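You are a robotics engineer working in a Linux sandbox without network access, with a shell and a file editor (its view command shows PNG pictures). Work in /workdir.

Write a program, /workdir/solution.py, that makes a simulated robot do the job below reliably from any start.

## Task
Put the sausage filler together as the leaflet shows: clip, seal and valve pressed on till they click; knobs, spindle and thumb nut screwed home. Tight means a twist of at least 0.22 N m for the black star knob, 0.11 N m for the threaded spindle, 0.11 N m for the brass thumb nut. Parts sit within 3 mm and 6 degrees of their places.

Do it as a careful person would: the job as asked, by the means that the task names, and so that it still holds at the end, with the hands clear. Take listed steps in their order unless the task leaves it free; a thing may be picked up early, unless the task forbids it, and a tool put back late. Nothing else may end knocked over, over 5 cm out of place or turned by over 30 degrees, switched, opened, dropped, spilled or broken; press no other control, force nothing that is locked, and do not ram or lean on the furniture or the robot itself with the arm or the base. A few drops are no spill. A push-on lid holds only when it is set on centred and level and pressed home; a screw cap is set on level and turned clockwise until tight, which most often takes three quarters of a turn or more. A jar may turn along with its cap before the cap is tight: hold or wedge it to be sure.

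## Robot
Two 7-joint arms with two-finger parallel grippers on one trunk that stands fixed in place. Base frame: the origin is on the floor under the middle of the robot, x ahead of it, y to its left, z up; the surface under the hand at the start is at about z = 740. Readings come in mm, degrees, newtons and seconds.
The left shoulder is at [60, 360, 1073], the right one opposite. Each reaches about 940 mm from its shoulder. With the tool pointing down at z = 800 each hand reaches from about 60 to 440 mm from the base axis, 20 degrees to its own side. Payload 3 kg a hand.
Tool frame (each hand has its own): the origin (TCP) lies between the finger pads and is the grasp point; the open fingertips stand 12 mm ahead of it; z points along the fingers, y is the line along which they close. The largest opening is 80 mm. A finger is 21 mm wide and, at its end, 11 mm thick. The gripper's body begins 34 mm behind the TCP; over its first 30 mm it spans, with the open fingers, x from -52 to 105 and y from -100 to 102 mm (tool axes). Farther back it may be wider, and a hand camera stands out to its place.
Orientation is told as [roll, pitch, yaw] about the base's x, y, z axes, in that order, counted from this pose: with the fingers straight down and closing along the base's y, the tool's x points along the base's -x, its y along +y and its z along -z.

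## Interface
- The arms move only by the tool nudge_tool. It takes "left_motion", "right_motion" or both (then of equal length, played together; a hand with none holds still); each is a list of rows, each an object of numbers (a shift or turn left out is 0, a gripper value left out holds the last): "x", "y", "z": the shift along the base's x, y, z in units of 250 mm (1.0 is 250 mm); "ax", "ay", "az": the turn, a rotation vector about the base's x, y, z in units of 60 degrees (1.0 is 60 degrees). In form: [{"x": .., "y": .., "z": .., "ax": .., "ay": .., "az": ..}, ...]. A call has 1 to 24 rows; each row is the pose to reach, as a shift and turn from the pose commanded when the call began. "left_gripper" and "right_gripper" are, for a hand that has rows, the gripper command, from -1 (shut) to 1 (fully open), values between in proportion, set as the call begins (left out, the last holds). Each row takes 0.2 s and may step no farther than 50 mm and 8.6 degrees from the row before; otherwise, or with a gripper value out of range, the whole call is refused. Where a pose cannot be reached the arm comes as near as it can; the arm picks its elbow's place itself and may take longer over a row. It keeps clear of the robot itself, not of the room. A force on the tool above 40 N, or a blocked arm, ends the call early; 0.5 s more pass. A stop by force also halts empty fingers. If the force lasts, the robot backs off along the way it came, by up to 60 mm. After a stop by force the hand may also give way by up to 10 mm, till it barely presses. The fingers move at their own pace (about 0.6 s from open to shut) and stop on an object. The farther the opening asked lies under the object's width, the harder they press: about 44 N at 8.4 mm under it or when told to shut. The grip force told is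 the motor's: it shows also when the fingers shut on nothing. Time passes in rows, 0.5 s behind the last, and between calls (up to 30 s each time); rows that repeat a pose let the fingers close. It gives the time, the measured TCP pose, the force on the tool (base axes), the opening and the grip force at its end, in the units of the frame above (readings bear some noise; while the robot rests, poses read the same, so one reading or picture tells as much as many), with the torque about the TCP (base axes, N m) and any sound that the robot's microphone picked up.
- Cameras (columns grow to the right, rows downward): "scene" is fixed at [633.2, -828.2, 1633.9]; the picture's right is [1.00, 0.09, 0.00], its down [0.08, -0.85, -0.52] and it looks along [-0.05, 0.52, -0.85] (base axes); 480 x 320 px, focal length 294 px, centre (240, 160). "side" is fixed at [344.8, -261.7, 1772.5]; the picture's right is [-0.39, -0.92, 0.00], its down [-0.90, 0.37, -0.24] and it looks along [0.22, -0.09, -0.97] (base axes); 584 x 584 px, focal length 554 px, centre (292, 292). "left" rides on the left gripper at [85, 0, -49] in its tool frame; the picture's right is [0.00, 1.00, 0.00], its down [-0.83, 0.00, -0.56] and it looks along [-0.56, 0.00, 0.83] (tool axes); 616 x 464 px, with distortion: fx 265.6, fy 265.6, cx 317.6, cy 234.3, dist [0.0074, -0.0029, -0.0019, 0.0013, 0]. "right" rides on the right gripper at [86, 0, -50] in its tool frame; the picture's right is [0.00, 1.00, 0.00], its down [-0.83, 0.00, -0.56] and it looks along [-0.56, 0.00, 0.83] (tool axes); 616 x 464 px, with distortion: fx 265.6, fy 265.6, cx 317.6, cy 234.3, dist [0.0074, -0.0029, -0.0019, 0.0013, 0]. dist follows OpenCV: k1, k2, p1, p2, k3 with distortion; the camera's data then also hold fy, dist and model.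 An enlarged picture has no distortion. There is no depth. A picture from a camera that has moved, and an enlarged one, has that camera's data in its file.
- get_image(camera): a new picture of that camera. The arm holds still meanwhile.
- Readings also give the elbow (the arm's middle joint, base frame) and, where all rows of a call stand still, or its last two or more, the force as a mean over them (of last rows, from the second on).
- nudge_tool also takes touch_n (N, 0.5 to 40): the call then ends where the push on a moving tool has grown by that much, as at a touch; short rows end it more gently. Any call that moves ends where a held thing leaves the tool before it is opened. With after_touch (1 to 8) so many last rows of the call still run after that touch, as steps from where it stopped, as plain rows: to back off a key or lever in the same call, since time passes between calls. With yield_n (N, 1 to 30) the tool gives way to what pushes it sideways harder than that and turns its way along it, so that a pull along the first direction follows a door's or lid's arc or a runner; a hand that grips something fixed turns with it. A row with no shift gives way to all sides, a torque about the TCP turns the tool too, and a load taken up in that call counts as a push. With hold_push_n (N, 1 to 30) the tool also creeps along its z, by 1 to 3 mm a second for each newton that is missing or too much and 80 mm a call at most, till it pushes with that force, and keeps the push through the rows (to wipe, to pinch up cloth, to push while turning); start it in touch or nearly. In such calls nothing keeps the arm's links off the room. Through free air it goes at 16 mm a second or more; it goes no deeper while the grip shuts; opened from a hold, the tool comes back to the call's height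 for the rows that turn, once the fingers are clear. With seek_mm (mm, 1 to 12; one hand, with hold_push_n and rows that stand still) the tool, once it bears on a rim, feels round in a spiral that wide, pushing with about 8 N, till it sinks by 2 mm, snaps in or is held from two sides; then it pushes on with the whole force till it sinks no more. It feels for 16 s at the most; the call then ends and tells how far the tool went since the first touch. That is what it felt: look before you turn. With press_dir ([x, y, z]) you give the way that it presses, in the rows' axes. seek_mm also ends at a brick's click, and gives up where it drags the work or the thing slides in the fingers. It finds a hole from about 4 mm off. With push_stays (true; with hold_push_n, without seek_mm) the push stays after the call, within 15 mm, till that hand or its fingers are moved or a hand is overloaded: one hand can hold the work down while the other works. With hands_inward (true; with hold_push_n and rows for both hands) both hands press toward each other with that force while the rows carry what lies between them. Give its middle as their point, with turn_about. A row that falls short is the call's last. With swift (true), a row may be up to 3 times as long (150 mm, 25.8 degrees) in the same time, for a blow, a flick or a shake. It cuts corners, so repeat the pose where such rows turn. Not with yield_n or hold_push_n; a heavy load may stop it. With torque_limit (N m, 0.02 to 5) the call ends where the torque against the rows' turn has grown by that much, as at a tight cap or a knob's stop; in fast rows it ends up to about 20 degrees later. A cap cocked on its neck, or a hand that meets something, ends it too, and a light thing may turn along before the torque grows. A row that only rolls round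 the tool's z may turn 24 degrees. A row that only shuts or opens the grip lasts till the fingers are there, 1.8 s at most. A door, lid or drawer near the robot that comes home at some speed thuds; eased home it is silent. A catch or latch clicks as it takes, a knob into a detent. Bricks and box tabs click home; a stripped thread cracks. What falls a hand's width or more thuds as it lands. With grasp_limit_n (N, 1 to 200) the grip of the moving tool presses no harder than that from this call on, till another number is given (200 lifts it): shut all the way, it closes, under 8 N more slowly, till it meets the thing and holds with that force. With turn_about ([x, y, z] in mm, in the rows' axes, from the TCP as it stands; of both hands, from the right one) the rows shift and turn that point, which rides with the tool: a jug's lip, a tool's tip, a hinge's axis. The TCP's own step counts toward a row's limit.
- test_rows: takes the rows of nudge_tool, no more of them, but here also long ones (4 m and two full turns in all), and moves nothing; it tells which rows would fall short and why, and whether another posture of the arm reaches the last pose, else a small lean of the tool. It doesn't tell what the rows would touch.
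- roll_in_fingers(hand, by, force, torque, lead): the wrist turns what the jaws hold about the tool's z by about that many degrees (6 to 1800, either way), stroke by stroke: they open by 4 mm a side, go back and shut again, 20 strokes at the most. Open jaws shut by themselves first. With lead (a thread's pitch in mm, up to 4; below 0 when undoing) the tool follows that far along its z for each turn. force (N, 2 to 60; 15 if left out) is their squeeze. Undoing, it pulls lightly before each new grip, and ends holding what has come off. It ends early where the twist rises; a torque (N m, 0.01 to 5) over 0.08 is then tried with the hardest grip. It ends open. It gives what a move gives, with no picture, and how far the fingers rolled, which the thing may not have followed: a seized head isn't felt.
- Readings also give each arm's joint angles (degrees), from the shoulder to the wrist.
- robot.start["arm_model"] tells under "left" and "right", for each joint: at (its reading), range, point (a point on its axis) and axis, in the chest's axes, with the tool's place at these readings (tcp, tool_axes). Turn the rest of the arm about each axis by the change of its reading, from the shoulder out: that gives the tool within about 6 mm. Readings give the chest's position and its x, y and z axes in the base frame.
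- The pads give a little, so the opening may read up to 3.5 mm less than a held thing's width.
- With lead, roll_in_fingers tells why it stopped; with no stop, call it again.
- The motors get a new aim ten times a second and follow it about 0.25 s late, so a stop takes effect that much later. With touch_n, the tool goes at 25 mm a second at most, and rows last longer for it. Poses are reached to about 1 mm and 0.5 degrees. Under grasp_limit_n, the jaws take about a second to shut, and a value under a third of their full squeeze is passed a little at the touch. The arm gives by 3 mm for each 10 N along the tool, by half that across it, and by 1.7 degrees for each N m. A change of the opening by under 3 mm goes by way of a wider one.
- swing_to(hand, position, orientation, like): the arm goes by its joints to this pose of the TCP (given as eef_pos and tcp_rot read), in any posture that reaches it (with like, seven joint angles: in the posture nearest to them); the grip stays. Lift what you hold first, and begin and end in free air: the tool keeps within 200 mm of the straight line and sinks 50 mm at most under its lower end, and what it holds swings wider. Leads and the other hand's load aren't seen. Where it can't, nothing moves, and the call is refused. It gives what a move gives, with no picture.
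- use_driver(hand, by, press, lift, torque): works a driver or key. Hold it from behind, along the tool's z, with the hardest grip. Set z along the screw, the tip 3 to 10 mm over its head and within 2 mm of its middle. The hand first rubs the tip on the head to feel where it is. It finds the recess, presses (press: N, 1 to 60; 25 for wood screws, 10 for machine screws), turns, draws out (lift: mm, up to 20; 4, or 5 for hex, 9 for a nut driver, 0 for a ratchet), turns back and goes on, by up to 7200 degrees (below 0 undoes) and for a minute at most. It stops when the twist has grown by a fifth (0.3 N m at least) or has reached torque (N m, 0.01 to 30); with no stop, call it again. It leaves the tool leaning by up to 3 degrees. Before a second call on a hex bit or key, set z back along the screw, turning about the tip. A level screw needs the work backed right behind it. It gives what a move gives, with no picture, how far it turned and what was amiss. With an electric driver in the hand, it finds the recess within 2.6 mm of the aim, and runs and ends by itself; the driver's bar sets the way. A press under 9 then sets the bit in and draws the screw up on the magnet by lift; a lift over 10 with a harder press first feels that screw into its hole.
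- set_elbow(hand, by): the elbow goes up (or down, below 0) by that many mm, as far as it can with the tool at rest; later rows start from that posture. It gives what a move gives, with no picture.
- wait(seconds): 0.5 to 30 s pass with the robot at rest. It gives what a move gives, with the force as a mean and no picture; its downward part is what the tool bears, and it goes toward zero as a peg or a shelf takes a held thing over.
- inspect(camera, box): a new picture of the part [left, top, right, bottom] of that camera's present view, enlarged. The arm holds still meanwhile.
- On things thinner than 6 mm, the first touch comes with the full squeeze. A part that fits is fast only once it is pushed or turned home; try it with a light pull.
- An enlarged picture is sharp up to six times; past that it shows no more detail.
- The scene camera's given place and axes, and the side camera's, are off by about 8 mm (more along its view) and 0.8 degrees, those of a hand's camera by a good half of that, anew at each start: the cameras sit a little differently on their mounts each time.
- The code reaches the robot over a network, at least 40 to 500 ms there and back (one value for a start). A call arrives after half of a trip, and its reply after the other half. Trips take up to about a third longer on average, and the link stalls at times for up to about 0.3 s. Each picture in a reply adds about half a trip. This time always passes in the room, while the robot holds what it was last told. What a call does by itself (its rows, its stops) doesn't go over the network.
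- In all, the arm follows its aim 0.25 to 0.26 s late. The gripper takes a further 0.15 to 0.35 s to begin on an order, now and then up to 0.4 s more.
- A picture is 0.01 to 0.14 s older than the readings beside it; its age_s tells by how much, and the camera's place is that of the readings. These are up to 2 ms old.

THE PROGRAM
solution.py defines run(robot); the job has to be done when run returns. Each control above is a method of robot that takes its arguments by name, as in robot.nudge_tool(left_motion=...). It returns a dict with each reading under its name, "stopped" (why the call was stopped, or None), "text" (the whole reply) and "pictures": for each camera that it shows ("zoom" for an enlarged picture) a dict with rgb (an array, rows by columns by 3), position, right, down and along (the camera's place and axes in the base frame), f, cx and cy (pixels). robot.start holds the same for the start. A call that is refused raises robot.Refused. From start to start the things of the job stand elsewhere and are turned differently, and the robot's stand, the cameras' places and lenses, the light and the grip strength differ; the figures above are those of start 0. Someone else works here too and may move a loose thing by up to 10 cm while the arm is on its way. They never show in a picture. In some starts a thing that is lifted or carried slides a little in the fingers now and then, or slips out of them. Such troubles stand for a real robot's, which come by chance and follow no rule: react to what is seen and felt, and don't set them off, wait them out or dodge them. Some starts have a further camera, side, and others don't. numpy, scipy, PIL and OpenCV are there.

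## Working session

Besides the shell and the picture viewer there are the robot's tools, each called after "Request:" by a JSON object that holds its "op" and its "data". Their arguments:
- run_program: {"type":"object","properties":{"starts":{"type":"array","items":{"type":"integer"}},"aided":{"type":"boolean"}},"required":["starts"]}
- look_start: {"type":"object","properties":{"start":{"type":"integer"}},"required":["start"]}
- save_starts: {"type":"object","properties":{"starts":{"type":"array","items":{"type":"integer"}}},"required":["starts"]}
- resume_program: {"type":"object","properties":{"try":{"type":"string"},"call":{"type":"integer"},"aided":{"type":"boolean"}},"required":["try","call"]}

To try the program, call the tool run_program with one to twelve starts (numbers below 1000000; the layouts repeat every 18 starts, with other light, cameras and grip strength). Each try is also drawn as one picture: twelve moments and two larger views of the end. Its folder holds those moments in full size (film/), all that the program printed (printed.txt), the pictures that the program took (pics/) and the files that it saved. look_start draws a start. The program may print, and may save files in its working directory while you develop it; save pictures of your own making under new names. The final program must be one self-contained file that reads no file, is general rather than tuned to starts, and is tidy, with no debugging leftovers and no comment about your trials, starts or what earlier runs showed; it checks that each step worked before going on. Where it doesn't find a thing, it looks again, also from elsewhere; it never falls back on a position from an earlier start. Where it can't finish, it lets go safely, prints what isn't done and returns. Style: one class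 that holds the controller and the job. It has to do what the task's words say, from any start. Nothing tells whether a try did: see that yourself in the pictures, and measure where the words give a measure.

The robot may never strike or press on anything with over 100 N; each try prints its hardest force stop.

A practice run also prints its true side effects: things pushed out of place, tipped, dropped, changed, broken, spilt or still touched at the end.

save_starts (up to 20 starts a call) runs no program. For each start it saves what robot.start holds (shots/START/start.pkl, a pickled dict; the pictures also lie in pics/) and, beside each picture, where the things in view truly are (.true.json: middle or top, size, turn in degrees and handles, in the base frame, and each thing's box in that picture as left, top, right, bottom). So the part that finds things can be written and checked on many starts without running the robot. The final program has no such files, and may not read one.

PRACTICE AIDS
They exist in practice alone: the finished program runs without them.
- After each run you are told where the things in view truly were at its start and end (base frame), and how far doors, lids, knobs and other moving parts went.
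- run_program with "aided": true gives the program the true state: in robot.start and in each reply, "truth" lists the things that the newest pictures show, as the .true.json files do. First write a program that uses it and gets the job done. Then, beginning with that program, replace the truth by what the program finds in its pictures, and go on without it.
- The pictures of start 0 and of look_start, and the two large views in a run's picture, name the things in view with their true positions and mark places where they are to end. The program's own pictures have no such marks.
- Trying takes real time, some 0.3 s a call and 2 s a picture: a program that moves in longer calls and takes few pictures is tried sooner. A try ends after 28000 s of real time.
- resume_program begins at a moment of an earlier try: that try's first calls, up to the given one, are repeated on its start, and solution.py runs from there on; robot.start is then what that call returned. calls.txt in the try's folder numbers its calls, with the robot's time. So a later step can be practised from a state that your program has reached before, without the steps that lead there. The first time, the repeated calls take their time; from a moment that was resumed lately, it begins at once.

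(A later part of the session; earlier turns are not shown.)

```bash
cd /workdir; ls; wc -l src/*.py; cat build.sh; cat solution.py; cat dev.py; cat last.sh; cat dry.py
```

```text
__pycache__
build.sh
corr.pkl
data.py
dev.py
devlib.py
dims.py
dry.py
dump.py
exp.py
h.png
handov.py
job.py
last.sh
lay.py
lay0.pkl
lay12.pkl
lay14.pkl
lay16.pkl
lay2.pkl
lay4.pkl
lay5.pkl
lay6.pkl
lay8.pkl
m.png
m1.png
m2.png
m3.png
m4.png
mk.py
mont.py
ov
pics
runs
shots
solution.py
src
start0
t1.py
t2.py
t3.py
t4.py
t5.py
vis.py
  149 src/a_geometry.py
   38 src/b_shapes.py
   63 src/c_parts.py
  193 src/d_vision.py
  151 src/e_finding.py
  128 src/f_planning.py
  502 src/g_job.py
  270 src/h_handling.py
 1494 total
cd /workdir && cat src/[a-z]_*.py > job.py
import sys; sys.path.insert(0,'/workdir')
from dev import *
def run(robot):
    j=Dev(robot)
    j.arm=j.arms['left']; j.park(); j.arm=j.arms['right']; j.survey(); j.say(time.time()-j.t0)
import pickle,time,os,re,traceback
import job
from job import *
from data import KEY,OFF,draw
np.set_printoptions(precision=1,suppress=True,linewidth=200)
STD=('time','left_','right_','chest','left joints','right joints')
def short(t):
    t=' | '.join(l for l in t.split('\n') if not l.startswith(STD))
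    t=re.sub(r'\(\w+ hand\): the force on the tool changed by as much as was asked[^|]*','TOUCH',t)
    return re.sub(r'; the commanded pose[^|]*','',t)
class Dev(FillerJob):
    def __init__(s,robot,state=None):
        s.n=0; s.k=0; s.truth=[]; s.t0=time.time()
        if state:
            s.__dict__.update(pickle.load(open(state,'rb'))); s.robot=robot
        else: FillerJob.__init__(s,robot)
    def say(s,*a): print(f'[{s.n} {s.now["time"]:.0f}s]',*a,flush=True)
    def dump(s,tag):
        d={k:v for k,v in s.__dict__.items() if k!='robot'}; d['now']={k:v for k,v in s.now.items() if k!='pictures'}
        pickle.dump(d,open(f'state_{s.n}_{tag.replace(" ","")}.pkl','wb'))
    def call(s,control,**a):
        s.n+=1
        r=FillerJob.call(s,control,**a)
        if control=='inspect':
            s.truth=r.get('truth') or []
            s.__dict__.setdefault('alltruth',{}).update({(t['name'],round(t['centre'][1]/40) if 'star' in t['name'] else 0):t for t in s.truth})
        elif short(r['text']) and not (control=='test_rows' and 'fall short' not in r['text']):
            s.say('   ',control,s.tool[:3,3],'w',s.width,{k:v for k,v in a.items() if 'motion' not in k and k!='press_dir'},short(r['text'])[:230])
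        return r
    def look(s,*a):
        s.view=FillerJob.look(s,*a); s.recent=(getattr(s,'recent',[])+[s.view])[-2:]; return s.view
    def dump_clean(s,tag):
        v,r=s.__dict__.pop('view',0),s.__dict__.pop('recent',0); s.dump(tag)
    def error(s,name,T,truth=None):
        k=name.split()[0]; c=apply(T,-np.array(OFF[k]))
        ts=[t for t in (s.truth if truth is None else truth) if KEY.get(t['name'])==k]
        if not ts: return ''
        t=min(ts,key=lambda t:norm(c-t['centre'])); rep=PARTS[name].repeat
        yaw=bearing(-T[:3,2]) if k=='nozzle' else yaw_of(T)
        rep=360 if k=='nozzle' else rep
        return f"err {c-t['centre']} yaw {(yaw-t['yaw']+rep/2)%rep-rep/2 if rep else 0:.1f} tilt {tilt_of(T):.1f}/{t['tilt']}"
    def note(s,tag,name,T,view=None,bodies=None):
        s.k+=1; s.say(f'  #{s.k}',tag,name,T[:3,3],f'q{LAST[0]:.2f}',s.error(name,T))
        im=draw(view or s.view,bodies or [(PARTS[name].shape,T)],s.occluders([name] if bodies is None else s.family('base')) if not(s.held and s.held.name==name) else s.bodies(s.at))
        cv2.imwrite(f'o{s.k:03d}_{tag}_{name.replace(" ","")}.jpg',im[...,::-1])
    def measure(s,name):
        try: FillerJob.measure(s,name)
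        finally: s.note('measure',name,s.at[name])
    def check_load(s,view,*a):
        g=s.held.grip; r=FillerJob.check_load(s,view,*a); d=g@inv(s.held.grip)
        s.note('load',s.held.name,s.load,view); s.say('      grip change',d[:3,3],turn_of(d)); return r
    def check_filler(s,views):
        m=np.eye(4)
        try: m=FillerJob.check_filler(s,views)
        finally: s.note('filler','base',m@s.at['base'],views[-1],[(a,m@b) for a,b in s.bodies(s.family('base'))])
        return m
    def review(s,name):
        try: return FillerJob.review(s,name)
        finally: s.note('review',name,s.at[name],s.recent[0])
    def true_knob(s,g):
        r=FillerJob.true_knob(s,g); s.say('knob?',g[:2,3],r is not None,LAST[:2]); return r
    def calibrate(s):
        FillerJob.calibrate(s); s.say('calibrated',s.arm.correction[:3,3],turn_of(s.arm.correction),'table',round(s.table,1),LAST[0],s.error('base',s.at['base']))
    def survey(s):
        FillerJob.survey(s)
        for n in s.at: s.say('   ',n,s.at[n][:3,3],s.error(n,s.at[n],list(s.alltruth.values())))
        s.dump_clean('survey')
    def mount(s,name,*a):
        s.dump_clean(name); s.say('=====',name,f'real {time.time()-s.t0:.0f}s'); return FillerJob.mount(s,name,*a)
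    def pick(s,name,grip):
        T=s.at[name]@grip; s.say('pick',name,f'twist {twist(s.arm,T):.0f} lean {lean_of(T):.0f}'); return FillerJob.pick(s,name,grip)
    def set_down(s,T): s.say('set down',T[:3,3]); return FillerJob.set_down(s,T)
    def pivot_base(s,side,path): s.say('pivot',side,path[-1][:2,3],round(yaw_of(path[-1]))); return FillerJob.pivot_base(s,side,path)
    def search_table(s,name,*a): s.say('SEARCH',name); return FillerJob.search_table(s,name,*a)
LAST=[0,0]
_fit=job.fit
def fit(*a,**k):
    r=_fit(*a,**k); LAST[:]=[round(float(r.quality),2),LAST[0]]; return r
job.fit=fit
# prints the log of the newest run of a start
d=$(ls -d runs/*_start$1 | tail -1); echo $d; cat $d/printed.txt | cut -c1-${2:-220}
import sys,time
from dev import *
class Dry(Dev):
    def say(s,*a): s.log.append(' '.join(map(str,a)))
    def reaches(s,stops): return True
    def study(s,n): pass
    def pick(s,n,g):
        T=s.at[n]@g; s.say(f'{n}(t{twist(s.arm,T):.0f} l{lean_of(T):.0f} c{s.pick_cost(n,s.at[n],g,s.points([n])):.0f})'); s.held=Record(name=n,grip=g); del s.at[n]; s.holder.pop(n,0)
    def set_down(s,T): s.say('ASIDE',T[:2,3].round()); s.at[s.held.name]=T; s.held=None
    def pivot_base(s,side,path): s.say('PIVOT',int(side),path[-1][:2,3].round(),round(yaw_of(path[-1])),'l%.0f'%lean_of(s.post_grip(path,side,s.points(s.family('base'))))); s.displace('base',path[-1]@inv(s.at['base']))
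    def mount(s,n):
        sp=PARTS[n]
        if n in('barrel','nozzle','clip'): s.make_room()
        turn=s.fetch(n); g=s.held.grip; T=s.seat_tool(n,turn,sp.stop,g)
        s.say(f'>t{twist(s.arm,T):.0f}',np.round(clearance(s.arm,T,hand_boxes(sp.release),s.points())).astype(int),'|')
        s.at[n]=s.at[sp.parent]@sp.seat@spin(0 if sp.thread else turn); s.holder[n]=sp.parent; s.held=None
def dry(f,prep=None):
    j=Dry(None,f); j.log=[]; t=time.time()
    if prep: prep(j)
    try:
        for n in STEPS: j.mount(n)
    except RuntimeError as e: j.say('FAILED',e)
    print(f,f'{time.time()-t:.0f}s',' '.join(j.log),flush=True); return j
if __name__=='__main__':
    for a in sys.argv[1:]: dry(f'lay{a}.pkl' if a.isdigit() else a)
```

```bash
cd /workdir; cat src/a_geometry.py src/b_shapes.py src/c_parts.py
```

```text
"""Puts the sausage filler together in the order of its leaflet.

Every part is found by fitting its known shape to pictures of the hand cameras.  Lengths are in mm and
angles in degrees; a pose is a 4 x 4 matrix in the robot's base frame unless said otherwise.
"""
import heapq
from types import SimpleNamespace as Record

import cv2
import numpy as np
from numpy.linalg import inv, norm
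from scipy.spatial.transform import Rotation

cv2.setNumThreads(1)


# ---------------------------------------------------------------------------------------------- poses

def pose(place=(0, 0, 0), turn=(0, 0, 0)):
    T = np.eye(4)
    T[:3, :3] = Rotation.from_rotvec(turn, degrees=True).as_matrix()
    T[:3, 3] = place
    return T


def shift(x=0.0, y=0.0, z=0.0):
    T = np.eye(4)
    T[:3, 3] = x, y, z
    return T


def spin(angle):
    return pose(turn=(0, 0, angle))


def pitch(angle):
    return pose(turn=(0, angle, 0))


def apply(T, points):
    return np.asarray(points, float) @ T[:3, :3].T + T[:3, 3]


def turn_of(T):
    return Rotation.from_matrix(T[:3, :3]).as_rotvec(degrees=True)


def wrap(angle):
    return (angle + 180) % 360 - 180


def yaw_of(T):
    """The share of a pose's rotation that goes about z."""
    return np.degrees(np.arctan2(T[1, 0] - T[0, 1], T[0, 0] + T[1, 1]))


def tilt_of(T):
    return np.degrees(np.arccos(np.clip(T[2, 2], -1, 1)))


def bearing(vector):
    return np.degrees(np.arctan2(vector[1], vector[0]))


def gap(A, B):
    return norm(A[:3, 3] - B[:3, 3])


def lattice(*axes):
    return np.stack(np.meshgrid(*axes, indexing="ij"), -1).reshape(-1, len(axes)).astype(float)


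def span(low, high, step):
    return np.linspace(low, high, int(np.ceil((high - low) / step)) + 1)


UP = np.array([0.0, 0.0, 1.0])
DOWN = pitch(180)  # the tool with its fingers straight down


# --------------------------------------------------------------------------------------------- shapes

def loft(rings, closed=False):
    """A skin over rings of points, each counter-clockwise, listed from the bottom up the outside."""
    rings = np.asarray(rings, float)
    count, n, _ = rings.shape
    vertices, faces = rings.reshape(-1, 3), []
    j = np.arange(n)
    k = (j + 1) % n
    for i in range(count if closed else count - 1):
        a, b = i * n, (i + 1) % count * n
        faces += [np.c_[a + j, a + k, b + k], np.c_[a + j, b + k, b + j]]
    if not closed:
        vertices = np.vstack([vertices, rings[0].mean(0), rings[-1].mean(0)])
        top, hub = (count - 1) * n, np.full(n, count * n)
        faces += [np.c_[k, j, hub], np.c_[top + j, top + k, hub + 1]]
    return vertices, np.vstack(faces)


def lathe(profile, at=np.eye(4), closed=False, lobes=0.0):
    """A turned piece from its (radius, height) profile; lobes is the relative depth of six dents."""
    n = 36 if lobes or max(r for r, _ in profile) > 20 else 20
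    a = np.arange(n) * 2 * np.pi / n
    scale = (1 + 3.3 / n ** 2) * (1 - lobes * (1 + np.cos(6 * a)) / 2)
    rings = [np.c_[r * scale * np.cos(a), r * scale * np.sin(a), np.full(n, z)] for r, z in profile]
    vertices, faces = loft(rings, closed)
    return apply(at, vertices), faces


def rod(radius, low, high, at=np.eye(4), bevel=0.0):
    top = [(radius, high - bevel), (radius - bevel, high)] if bevel else [(radius, high)]
    return lathe([(radius, low)] + top, at)


def tube(outer, inner, low, high, at=np.eye(4)):
    return lathe([(outer, low), (outer, high), (inner, high), (inner, low)], at, closed=True)


def oblong(xs, ys, z):
    (x0, x1), (y0, y1) = sorted(xs), sorted(ys)
    return [(x0, y0, z), (x1, y0, z), (x1, y1, z), (x0, y1, z)]


def square(half, z):
    return oblong((-half, half), (-half, half), z)


def box(xs, ys, zs):
    return loft([oblong(xs, ys, z) for z in zs])


def solid(*pieces):
    """A rigid shape made of closed pieces, with its faces, its edges and a cloud of points on them."""
    starts = np.cumsum([0] + [len(v) for v, _ in pieces])
    vertices = np.vstack([v for v, _ in pieces])
    faces = np.vstack([f + start for (_, f), start in zip(pieces, starts)])
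    corners = vertices[faces]
    normals = np.cross(corners[:, 1] - corners[:, 0], corners[:, 2] - corners[:, 0])
    normals /= norm(normals, axis=1, keepdims=True).clip(1e-12)
    halves = np.sort(np.concatenate([faces[:, [0, 1]], faces[:, [1, 2]], faces[:, [2, 0]]]), axis=1)
    order = np.lexsort(halves.T)
    edges, sides = halves[order[::2]], (order % len(faces)).reshape(-1, 2)
    cloud = np.vstack([np.linspace(a, b, int(norm(b - a) / 6) + 2) for a, b in vertices[edges]])
    cloud = cloud[np.unique(np.round(cloud / 6), axis=0, return_index=True)[1]]
    bend = (normals[sides[:, 0]] * normals[sides[:, 1]]).sum(1)
    real = bend < 0.99999
    return Record(pieces=[v for v, _ in pieces], vertices=vertices, faces=faces, normals=normals, cloud=cloud,
                  levels=(normals * corners[:, 0]).sum(1), edges=edges[real], sides=sides[real],
                  sharp=bend[real] < 0.5)


OUTLET = pose((0, 0, 21.5), (90, 0, 0))  # the barrel's outlet, with z pointing out of it
FLANGE = 66.0                            # from the barrel's axis to the face of its flange
POST = 75.0                              # from the base's middle to each post
HOLE = 22.5                              # from the piston's axis to the valve's hole
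SIDES = (1, -1)
CRANK_ARM = (loft([square(12, 0), square(12, 13.5), square(5.4, 13.5), square(5.4, 0)], closed=True),
             box((12, 76), (-8, 8), (0, 6)))
CRANK_HANDLE = lathe([(6.5, 6), (9.7, 18), (9.7, 43.5), (8.2, 45)], shift(66))

SHAPES = dict(
    base=solid(box((-100, 100), (-51, 62), (6, 20)),
               *[rod(7, 20, 134, shift(s * POST)) for s in SIDES],
               *[rod(4, 134, 158, shift(s * POST), 0.8) for s in SIDES],
               *[box((s * 14.6, s * 20.7), (-49.6, -43.2), (20, 48)) for s in SIDES]),
    barrel=solid(lathe([(40.5, 0), (40.5, 100), (37.7, 100), (37.7, 70)]), rod(13.2, 37, 61.8, OUTLET),
                 lathe([(16.8, 61.8), (16.8, FLANGE), (10.8, FLANGE), (10.8, 61.9)], OUTLET)),
    nozzle=solid(lathe([(8.7, -23), (10.2, -21), (10.2, 0)]), rod(16.8, 0, 5), lathe([(11.4, 5), (7.9, 80)])),
    clip=solid(box((-18.9, 18.9), (-9, 9), (32, 48)),
               *[box((s * 14, s * 18.9), (t * 5.8, t * 9), (0, 32)) for s in SIDES for t in SIDES]),
    piston=solid(rod(36.7, 0, 6), rod(30.7, 6, 15, bevel=1.2), rod(11, 15, 40, bevel=0.5),
                 rod(3.1, 14.9, 15.1, shift(HOLE))),
    seal=solid(tube(36.7, 31.2, 0, 9)),
    valve=solid(rod(3, 0, 8), rod(6, 8, 30, bevel=0.6)),
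    bridge=solid(tube(16.7, 6.5, 0, 14), *[tube(13.3, 4.6, 0, 14, shift(s * POST)) for s in SIDES],
                 *[box((s * 12, s * 67), (-10.3, 10.3), (0, 13.98)) for s in SIDES]),
    knob=solid(rod(8.5, 0, 12), lathe([(16.1, 12), (17.6, 13.5), (17.6, 24.5), (16.1, 26)], lobes=0.107)),
    spindle=solid(rod(6, 0, 79), rod(11.8, 79, 95.3), loft([square(5, 95.3), square(5, 103), square(3.5, 106)]),
                  rod(3, 106, 117.5, bevel=0.6)),
    crank=solid(*CRANK_ARM, CRANK_HANDLE),
    nut=solid(rod(8.3, 0, 13), rod(12, 13, 22, bevel=1.2)),
    block=solid(box((-25, 25), (-48, 48), (0, 34))))
LOOK_ALIKE = solid((SHAPES["knob"].vertices * (0.935, 0.935, 1), SHAPES["knob"].faces))  # another kit's knob

FINGER = solid(box((-11.5, 11.5), (-0.3, 14), (-11, 13)),
               loft([oblong((-13, 13), (8, 38), -45), oblong((-13, 13), (-0.3, 17), -11)]))
PALM = solid(box((-33, 33), (-104, 104), (-90, -32)))


# ---------------------------------------------------------------------------------------------- parts

def part(shape, colours, parent=None, seat=None, **more):
    """What the job knows of a part.

    colours: the shapes by whose colour it is found.  parent, seat: its place in the leaflet.
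    repeat: the turn about its z that leaves it looking the same, 0 if any does.  entry, stop: how far from
    its seat it first meets the filler and how far from it a light push leaves it.  grips: the tool's poses
    on it.  opening, width, release: the jaws before, on and after it.  mark: the point that tells its turn.
    upright: it must be seated with the tool straight down.
    """
    colours = [(colours, SHAPES[shape])] if isinstance(colours, str) else colours
    usual = dict(repeat=360, rest=np.eye(4), stop=0, clicks=False, thread=None, mark=None, upright=False,
                 release=more.get("width", 0) + 11)
    return Record(shape=SHAPES[shape], colours=colours, parent=parent, seat=seat, **{**usual, **more})


def grips(frame, turns, leans=(0, 12, -12, 24, -24, 35, -35)):
    return [spin(a) @ frame @ spin(b) @ pitch(lean) @ DOWN for lean in leans for a in turns for b in (0, 180)]


def thread(lead, limit, torque):
    """A thread's pitch, the twist in N m that ends running it down, and the twist that tightens it."""
    return Record(lead=lead, limit=limit, torque=torque)


ALL_ROUND = range(0, 180, 15)
KNOB = dict(repeat=60, entry=10, stop=7, grips=grips(shift(z=22), (30, 90, 150)), opening=54, width=33.7,
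            release=48, upright=True, thread=thread(1.25, 0.15, 0.38))
PARTS = {
    "base": part("base", "green", opening=34, width=13.4, release=34),
    "block": part("block", "wood"),
    "barrel": part("barrel", [("meat", solid(rod(36, 70, 100)))], "base", shift(z=20), entry=22,
                   grips=grips(shift(0, 39.1, 91), range(0, 360, 15)), opening=24, width=3.6, mark=(0, -60, 30)),
    "nozzle": part("nozzle", "white", "barrel", OUTLET @ shift(z=FLANGE), repeat=0, entry=23,
                   rest=shift(z=16.7) @ pitch(96.8), opening=42, width=19.3,
                   grips=grips(shift(z=35) @ pitch(-90) @ shift(z=3.5), (0,), (0, -7, 12, -20, 25, -32))),
    "clip": part("clip", "red", "barrel", shift(0, -FLANGE, 8), repeat=180, entry=31, clicks=True,
                 grips=grips(shift(z=42), (90,), (0, 18, -18, 25, -25, 33, -33)), opening=56, width=37.4),
    "piston": part("piston", "white", "barrel", shift(z=70) @ spin(-60), entry=30,
                   grips=grips(shift(z=34), ALL_ROUND), opening=40, width=20.6, mark=(HOLE, 0, 15)),
    "seal": part("seal", "orange", "piston", shift(z=6), repeat=0, entry=24, stop=20, clicks=True,
                 grips=grips(shift(z=16), ALL_ROUND, (0, 12, -12)), opening=80, width=72.6, release=80,
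                 upright=True),
    "valve": part("valve", "blue", "piston", shift(HOLE, 0, 7), repeat=0, entry=8, clicks=True,
                  grips=grips(shift(z=35.5), ALL_ROUND, (0, 10, -10, 18, -18, 26, -26)), opening=28, width=10.5,
                  release=17),
    "bridge": part("bridge", "green", "base", shift(z=134), repeat=180, entry=24,
                   grips=grips(shift(z=14), (0,)), opening=54, width=32.5),
    "knob 1": part("knob", "black", "base", shift(POST, 0, 148), **KNOB),
    "knob 2": part("knob", "black", "base", shift(-POST, 0, 148), **KNOB),
    "spindle": part("spindle", [], "base", shift(z=130), repeat=90, entry=18, stop=12,
                    grips=grips(shift(z=91), ALL_ROUND), opening=42, width=22.7, release=38,
                    thread=thread(3, 0.08, 0.18)),
    "crank": part("crank", [("white", solid(*CRANK_ARM)), ("black", solid(CRANK_HANDLE))], "spindle",
                  shift(z=95.3), entry=23, grips=grips(shift(z=14), (0,)), opening=46, width=23.4),
    "nut": part("nut", "brass", "spindle", shift(z=108.7), repeat=0, entry=9, stop=6,
                grips=grips(shift(z=21), ALL_ROUND), opening=42, width=24.1, release=38, upright=True,
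                thread=thread(1, 0.08, 0.18))}
STEPS = [name for name, spec in PARTS.items() if spec.parent]
IN_BLOCK = dict(valve=shift(0, -30, 26), spindle=shift(0, 22, 4))
```

```bash
cd /workdir; cat src/d_vision.py src/e_finding.py
```

```text
# --------------------------------------------------------------------------------------------- vision
# A body is a pair of a shape and its pose.  A view is a picture with its camera and the gripper's bodies.

def camera_pose(picture):
    T = shift(*picture["position"])
    T[:3, :3] = Rotation.from_matrix(np.c_[picture["right"], picture["down"], picture["along"]]).as_matrix()
    return T


def make_view(picture, tool, width, correction):
    rgb = np.asarray(picture["rgb"], np.uint8)
    gripper = [(FINGER, tool @ spin(a) @ shift(y=width / 2)) for a in (0, 180)] + [(PALM, tool)]
    return Record(rgb=rgb, f=picture["f"], centre=np.array([picture["cx"], picture["cy"]], float),
                  size=np.array(rgb.shape[1::-1]), pose=camera_pose(picture) @ correction, gripper=gripper,
                  gain=115 / max(40, float(np.percentile(rgb[::4, ::4], 60))), cache={})


def to_pixels(view, seen):
    return seen[..., :2] / seen[..., 2:].clip(1e-3) * view.f + view.centre


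def project(view, points):
    return to_pixels(view, apply(inv(view.pose), points))


def pixels_per_mm(view, point):
    return view.f / max(apply(inv(view.pose), point)[2], 20)


def smoothed(view, blur):
    if blur not in view.cache:
        view.cache[blur] = cv2.GaussianBlur(view.rgb.astype(np.float32) * view.gain, (0, 0), blur)
    return view.cache[blur]


def sample(image, pixels, border=cv2.BORDER_REPLICATE):
    pixels = (pixels - 0.5).astype(np.float32)
    return cv2.remap(image, pixels[..., 0], pixels[..., 1], cv2.INTER_LINEAR, borderMode=border)


def front_faces(view, shape, T):
    """A body's vertices as the camera sees them, and which of its faces look toward it."""
    M = inv(view.pose) @ T
    return apply(M, shape.vertices), shape.normals @ (-M[:3, 3] @ M[:3, :3]) > shape.levels


def silhouette(view, bodies, grow=0):
    mask = np.zeros(view.rgb.shape[:2], np.uint8)
    for shape, T in bodies:
        seen, front = front_faces(view, shape, T)
        faces = shape.faces[front & (seen[shape.faces, 2].min(1) > 2)]
        for corners in (to_pixels(view, seen[faces]).clip(-9000, 9000) - 0.5).round().astype(np.int32):
            cv2.fillConvexPoly(mask, corners, 1)
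    return cv2.dilate(mask, disc(grow)) > 0


def disc(radius):
    return cv2.getStructuringElement(cv2.MORPH_ELLIPSE, (2 * int(radius) + 1,) * 2)


def hidden(view, points, bodies):
    """Which points, given in the camera's frame, lie behind one of the bodies."""
    pixels, covered = to_pixels(view, points), np.zeros(len(points), bool)
    if not len(points):
        return covered
    for shape, T in bodies:
        seen, front = front_faces(view, shape, T)
        faces = shape.faces[front & (seen[shape.faces, 2].min(1) > 2)]
        corners = to_pixels(view, seen)[faces]
        low, high = corners.min(1), corners.max(1)
        near = (high > pixels.min(0)).all(1) & (low < pixels.max(0)).all(1)
        faces, corners, low, high = faces[near], corners[near], low[near], high[near]
        u, v = pixels[:, :1], pixels[:, 1:]
        i, k = np.nonzero((u > low[:, 0]) & (u < high[:, 0]) & (v > low[:, 1]) & (v < high[:, 1]))
        spokes = corners[k] - pixels[i, None]
        a, b = spokes[:, [1, 2, 0]], spokes[:, [2, 0, 1]]
        shares = a[..., 0] * b[..., 1] - a[..., 1] * b[..., 0]
        shares /= shares.sum(1, keepdims=True) + 1e-9
        nearer = (shares / seen[faces[k], 2]).sum(1) * (points[i, 2] - 0.5) > 1
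        covered[i[(shares.min(1) > 0) & nearer]] = True
    return covered


def outline(view, bodies, others=(), step=5.0):
    """Points on the bodies' visible edges, their normals in the picture, and which are on a contour."""
    ends, contours = [], []
    for shape, T in bodies:
        seen, front = front_faces(view, shape, T)
        left, right = front[shape.sides].T
        drawn = ((left != right) | (shape.sharp & left)) & (seen[shape.edges, 2].min(1) > 10)
        ends.append(seen[shape.edges[drawn]])
        contours.append((left != right)[drawn])
    ends, contours = np.concatenate(ends), np.concatenate(contours)
    along = np.diff(to_pixels(view, ends), axis=1)[:, 0]
    lengths = norm(along, axis=1).clip(1e-6)
    run = np.cumsum(lengths.clip(max=1500))
    marks = np.arange(step / 2, run[-1] if len(run) else 0, step)
    k = np.searchsorted(run, marks)
    share = ((run[k] - marks) / lengths[k].clip(max=1500))[:, None]
    points = ends[k, 0] * share + ends[k, 1] * (1 - share)
    pixels = to_pixels(view, points)
    shown = (pixels > 4).all(1) & (pixels < view.size - 4).all(1)
    shown[shown] = ~hidden(view, points[shown], [*bodies, *others, *view.gripper])
    k = k[shown]
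    return apply(view.pose, points[shown]), along[k, ::-1] * (1, -1) / lengths[k, None], contours[k]


def nearest_edges(view, pixels, normals, reach):
    """How far along each normal the likeliest edge of the picture lies, and how strong it is."""
    steps = np.arange(-reach - 2, reach + 2.1)
    image = smoothed(view, 1.5 if reach > 8 else 1.0 if view.f > 400 else 0.6)
    profile = sample(image, pixels[:, None] + normals[:, None] * steps[:, None])
    slope = norm(profile[:, 2:] - profile[:, :-2], axis=2) / 2
    before, here, after = slope[:, :-2], slope[:, 1:-1], slope[:, 2:]
    peak = (here >= before) & (here > after)
    at = np.arange(len(pixels)), (np.sqrt(here) * peak * np.exp(-0.7 * (steps[2:-2] / reach) ** 2)).argmax(1)
    fine = 0.5 * (before[at] - after[at]) / np.minimum(before[at] - 2 * here[at] + after[at], -1e-6)
    return steps[2:-2][at[1]] + fine * peak[at], here[at] * peak[at]


def fit(views, bodies, frame, slack, reaches, others=(), camera_slack=(1e-4,) * 6):
    """Moves the bodies as one until their edges lie on those of the pictures.

    slack tells how far they are likely to be off, along and about the axes of frame.  Each of the reaches
    is one round that looks for edges within that many mm.  Gives the motion, the camera's correction, the
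    share of the contour that was found and how many of its points were in sight.
    """
    stiffness = 1 / np.r_[np.maximum(slack, 1e-4), camera_slack, [0.35] * 3 * len(views)] ** 2
    x = np.zeros(len(stiffness))
    for reach in reaches:
        motion = frame @ pose(x[:3], x[3:6]) @ inv(frame)
        moved = [(shape, motion @ T) for shape, T in bodies]
        pivot = (motion @ frame)[:3, 3]
        system, pull, found = np.diag(stiffness), -stiffness * x, []
        for i, given in enumerate(views):
            own = np.arange(12 + 3 * i, 15 + 3 * i)
            view = Record(**{**vars(given), "pose": given.pose @ pose(x[6:9] + x[own], x[9:12])})
            points, normals, contour = outline(view, moved, others, 5.0 if view.f > 400 else 3.0)
            if len(points) < 5:
                continue
            seen = apply(inv(view.pose), points)
            scale = view.f / np.median(seen[:, 2])
            window = int(np.clip(reach * scale, 2, 40))
            offsets, strength = nearest_edges(view, to_pixels(view, seen), normals, window)
            a = np.c_[normals, -(normals * seen[:, :2]).sum(1) / seen[:, 2]] * view.f / seen[:, 2:]
            b = a @ view.pose[:3, :3].T
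            rates = np.c_[b @ frame[:3, :3], np.radians(np.cross(points - pivot, b)) @ frame[:3, :3],
                          -a, -np.radians(np.cross(seen, a)), -a]
            weights = np.minimum(strength / 8, 1) ** 2 / (1 + (offsets / max(window / 3, 0.8)) ** 2) ** 2
            weights *= np.where(contour, 1, 0.4) / max(1.5, 0.6 * scale) ** 2
            used = np.r_[:12, own]
            system[np.ix_(used, used)] += rates.T @ (rates * weights[:, None])
            pull[used] += rates.T @ (weights * offsets)
            found += list(((abs(offsets) < max(1.2, 0.7 * scale)) & (strength > 2.5))[contour])
        x += np.linalg.solve(system, pull)
    return Record(motion=frame @ pose(x[:3], x[3:6]) @ inv(frame), camera=pose(x[6:9], x[9:12]),
                  quality=np.sum(found) / max(len(found), 12), count=len(found))


def edge_maps(view, tolerance):
    """For eight directions, how clearly the picture has an edge across it within tolerance pixels."""
    key = "edges", tolerance
    if key not in view.cache:
        image = smoothed(view, 1.2 if view.f > 400 else 0.7)
        across, down = (cv2.Sobel(image, cv2.CV_32F, *order, scale=1 / 8) for order in ((1, 0), (0, 1)))
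        xx, xy, yy = ((p * q).sum(2) for p, q in ((across, across), (across, down), (down, down)))
        slopes = [np.sqrt(abs(xx * c * c + 2 * xy * c * s + yy * s * s))
                  for c, s in zip(np.cos(np.arange(8) * np.pi / 8), np.sin(np.arange(8) * np.pi / 8))]
        clear = [(slopes[k] - 1.5 * slopes[k - 4]).clip(0) for k in range(8)]
        view.cache[key] = np.stack([cv2.dilate((255 * c / (c + 6)).astype(np.uint8), disc(tolerance)) for c in clear])
    return view.cache[key]


def search(views, shape, poses, shifts, tolerance, others=()):
    """The pose, out of all poses with all shifts, whose edges the pictures bear out best, and its score."""
    best, best_score = poses[0], -np.inf
    for T in poses:
        scores = np.zeros(len(shifts))
        middle = apply(T, shape.cloud.mean(0))
        for view in views:
            scale = pixels_per_mm(view, middle)
            step = max(2.5, 3 * scale)
            points, normals, contour = outline(view, [(shape, T)], others, step)
            way = np.round(np.arctan2(normals[:, 1], normals[:, 0]) * 8 / np.pi).astype(int) % 8
            pixels = project(view, points) + (project(view, middle + shifts) - project(view, middle))[:, None]
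            u, v = np.moveaxis(pixels.clip(0, view.size - 1).astype(int), -1, 0)
            clear = edge_maps(view, int(np.clip(round(tolerance * scale), 1, 9)))[way, v, u]
            scores += (clear / 255 - 0.33) @ np.where(contour, 1, 0.5) * step / scale
        if scores.max() > best_score:
            best, best_score = shift(*shifts[scores.argmax()]) @ T, scores.max()
    return best, best_score


# ------------------------------------------------------------------------------- finding on the table
# A colour is a range of log(red / green), log(blue / green) and log(brightness), each less the table's.

COLOURS = dict(table=((-0.06, -0.06, -0.2), (0.06, 0.06, 0.2)), grey=((-0.07, -0.07, -0.5), (0.07, 0.07, 0.2)),
               white=((-0.1, -0.12, 0.2), (0.12, 0.1, 9)), black=((-0.1, -0.1, -9), (0.12, 0.12, -0.2)),
               green=((-2, -0.4, -9), (-0.15, 0.05, 9)), red=((0.55, -0.28, -9), (3, 0.2, 9)),
               orange=((0.26, -1, -9), (1.2, -0.17, 9)), brass=((-0.05, -3, -9), (0.42, -0.5, 9)),
               wood=((0.1, -0.46, -9), (0.32, -0.17, 9)), meat=((0.16, -0.16, -9), (0.55, 0.1, 9)),
               blue=((-2, 0.25, -9), (0, 3, 9)))
CELL = 2.5
XS, YS = np.arange(150, 1150, CELL), np.arange(-1000, 520, CELL)


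def table_tones(view):
    """The picture in the terms of COLOURS; the table is what has the commonest hue."""
    if "tones" not in view.cache:
        r, g, b = cv2.split(np.log(cv2.GaussianBlur(view.rgb.astype(np.float32), (0, 0), 0.7) + 8))
        tones = np.dstack([r - g, b - g, (r + g + b) / 3])
        view.cache["clear"] = ~silhouette(view, view.gripper, 4)
        small, clear = tones[2::4, 2::4], view.cache["clear"][2::4, 2::4]
        counts, reds, blues = np.histogram2d(*small[clear][:, :2].T, bins=np.arange(-0.3, 0.3, 0.01))
        i, j = np.unravel_index(cv2.GaussianBlur(counts, (0, 0), 1.5).argmax(), counts.shape)
        plain = clear & (norm(small[..., :2] - (reds[i] + 0.005, blues[j] + 0.005), axis=2) < 0.045)
        level = np.ones_like(small) * np.median(small[plain], axis=0)
        for band in (0.25, 0.2, 0.15, 0.15):
            weight = (clear & (abs(small - level) < (0.04, 0.04, band)).all(2))[..., None].astype(np.float32)
            sums = cv2.GaussianBlur(np.dstack([small * weight, weight]), (0, 0), 7)
            level = (sums[..., :3] + 0.02 * level) / (sums[..., 3:] + 0.02)
        view.cache["tones"] = tones - cv2.resize(level, tuple(view.size))
    return view.cache["tones"]


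def colour_map(views, colour, height):
    """For each cell of a level plane, the share of the views that see this colour there, and their number."""
    hits, seen = np.zeros((2, len(XS), len(YS)), np.float32)
    for view in views:
        shown = cv2.inRange(table_tones(view), *COLOURS[colour]) > 0
        layers = np.dstack([shown & view.cache["clear"], view.cache["clear"]]).astype(np.float32)
        M = inv(view.pose) @ shift(XS[0], YS[0], height)
        lens = np.c_[np.eye(3)[:, :2] * view.f, [*(view.centre - 0.5), 1]]
        flat = cv2.warpPerspective(layers, lens @ (M[:3, [1, 0, 3]] * (CELL, CELL, 1)), (len(YS), len(XS)),
                                   flags=cv2.INTER_LINEAR | cv2.WARP_INVERSE_MAP)
        hits += flat[..., 0]
        seen += flat[..., 1]
    return hits / seen.clip(1), seen


def footprint(shape, T, size, origin):
    """The cells that a body covers, on a grid of that size whose first cell lies at origin."""
    mask = np.zeros(size, np.uint8)
    cells = (apply(T, shape.vertices)[:, :2] - origin) / CELL
    for corners in cells[shape.faces][..., ::-1].round().astype(np.int32):
        cv2.fillConvexPoly(mask, corners, 1)
    return mask


def ground_of(bodies):
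    """The map's cells that the bodies cover."""
    size = len(XS), len(YS)
    return np.max([np.zeros(size, np.uint8)] + [footprint(*body, size, (XS[0], YS[0])) for body in bodies], axis=0)


def sightings(views, patches, table, allowed, count):
    """The likeliest placings of coloured bodies on the table, as seen from above, with their scores."""
    clouds = [apply(T, shape.cloud) for _, shape, T in patches]
    maps = [colour_map(views, colour, table + min(0.85 * z.max(), np.percentile(z, 30) + 25))[0]
            for (colour, _, _), z in zip(patches, (cloud[:, 2] for cloud in clouds))]
    around = 0.5 * colour_map(views, "grey", table)[0] - 0.7 * maps[0]
    half = int(norm(np.vstack(clouds)[:, :2], axis=1).max() / CELL) + 8
    best, yaws = np.full(around.shape, -9, np.float32), np.zeros(around.shape)
    for yaw in range(0, 360, 10) if np.ptp(np.ptp(clouds[0][:, :2], axis=0)) > 5 else [0]:
        masks = [footprint(shape, spin(yaw) @ T, (2 * half + 1,) * 2, -half * CELL) for _, shape, T in patches]
        ring = cv2.dilate(np.max(masks, 0), disc(6)) - cv2.dilate(np.max(masks, 0), disc(1))
        score = np.mean([cv2.filter2D(own, -1, mask / mask.sum()) for own, mask in zip(maps, masks)], 0)
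        score += cv2.filter2D(around, -1, ring / ring.sum())
        yaws[score > best] = yaw
        best = np.maximum(best, score)
    best[~allowed] = -9
    found = []
    for _ in range(count):
        i, j = np.unravel_index(best.argmax(), best.shape)
        found.append((float(best[i, j]), shift(XS[i], YS[j], table) @ spin(yaws[i, j])))
        cv2.circle(best, (int(j), int(i)), max(12, half - 8), -9, -1)
    return found


def table_top(views, table):
    """The cells of the table's top, whose front edge is straight."""
    share, _ = colour_map(views, "table", table)
    sure = cv2.morphologyEx((share > 0.7).astype(np.uint8), cv2.MORPH_OPEN, disc(3))
    _, labels, stats, _ = cv2.connectedComponentsWithStats(sure)
    largest = (labels == 1 + stats[1:, cv2.CC_STAT_AREA].argmax()).astype(np.uint8)
    columns = np.nonzero(largest.any(0))[0]
    front = largest.argmax(0)[columns]
    slope = np.median((front[80:] - front[:-80]) / (columns[80:] - columns[:-80]))
    largest[np.arange(len(XS))[:, None] < slope * np.arange(len(YS)) + np.median(front - slope * columns)] = 0
    return cv2.fillConvexPoly(np.zeros_like(sure), cv2.convexHull(cv2.findNonZero(largest)), 1) > 0


def strangers(views, bodies, table, top):
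    """Points on top of whatever else is on the table.  Wide things are taken to rise like the leaflet."""
    for view in views:
        table_tones(view)
    masked = [Record(**{**vars(view), "cache": {"tones": view.cache["tones"],
                                                "clear": view.cache["clear"] & ~silhouette(view, bodies, 8)}})
              for view in views]
    share, seen = colour_map(masked, "table", table)
    taken = cv2.morphologyEx((top & (seen > 0.9) & (share < 0.4)).astype(np.uint8), cv2.MORPH_OPEN, disc(1))
    wide = cv2.morphologyEx(cv2.morphologyEx(taken, cv2.MORPH_CLOSE, disc(4)), cv2.MORPH_OPEN, disc(8))
    taken[cv2.dilate(ground_of(bodies), disc(14)) > 0] = 0
    depth = np.cumsum(wide, axis=0, dtype=int)
    depth -= np.maximum.accumulate(depth * (wide == 0), axis=0)
    i, j = np.nonzero((taken | wide)[::3, ::3])
    return np.c_[XS[3 * i], YS[3 * j], table + np.minimum(30 + 1.4 * CELL * depth[3 * i, 3 * j], 280)]


def cells_of(points):
    """The map's cells under the points, ready to index it."""
    cells = ((np.asarray(points)[..., :2] - (XS[0], YS[0])) / CELL).round().astype(int)
    return tuple(np.moveaxis(cells.clip(0, (len(XS) - 1, len(YS) - 1)), -1, 0))


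def about(point, angle):
    """The turn about the upright through a point."""
    return shift(*point) @ spin(angle) @ shift(*-np.asarray(point))


def in_sight(views, point):
    """The views that show a point, nearest first."""
    def shows(view):
        seen = apply(inv(view.pose), [point])
        return (abs(to_pixels(view, seen) - view.size / 2) < view.size / 2 - 8).all() and seen[0, 2] > 20 \
            and not hidden(view, seen, view.gripper)[0]
    return sorted(filter(shows, views), key=lambda view: norm(view.pose[:3, 3] - point))


def locate(views, shape, guess, reach, swing, others=()):
    """Fits a shape that rests on something level, within reach mm and swing degrees of the guess."""
    points = apply(guess, shape.cloud)
    views = in_sight(views, points.mean(0))[:4]
    if not views:
        return Record(pose=guess, quality=0.0)
    step = max(1.0, reach / 8)
    angles = span(-swing, swing, np.degrees(5 * max(step, 1.5) / np.ptp(points[:, :2], axis=0).max()))
    shifts = lattice(span(-reach, reach, step), span(-reach, reach, step), [0])
    T, _ = search(views, shape, [about(points.mean(0), a) @ guess for a in angles], shifts, step, others)
    found = fit(views, [(shape, T)], shift(*T[:3, 3]), (4, 4, 0, 0, 0, min(swing, 8)),
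                (3 * step, 2 * step, 2, 1.5, 1, 1), others)
    return Record(pose=found.motion @ T, quality=found.quality)
```

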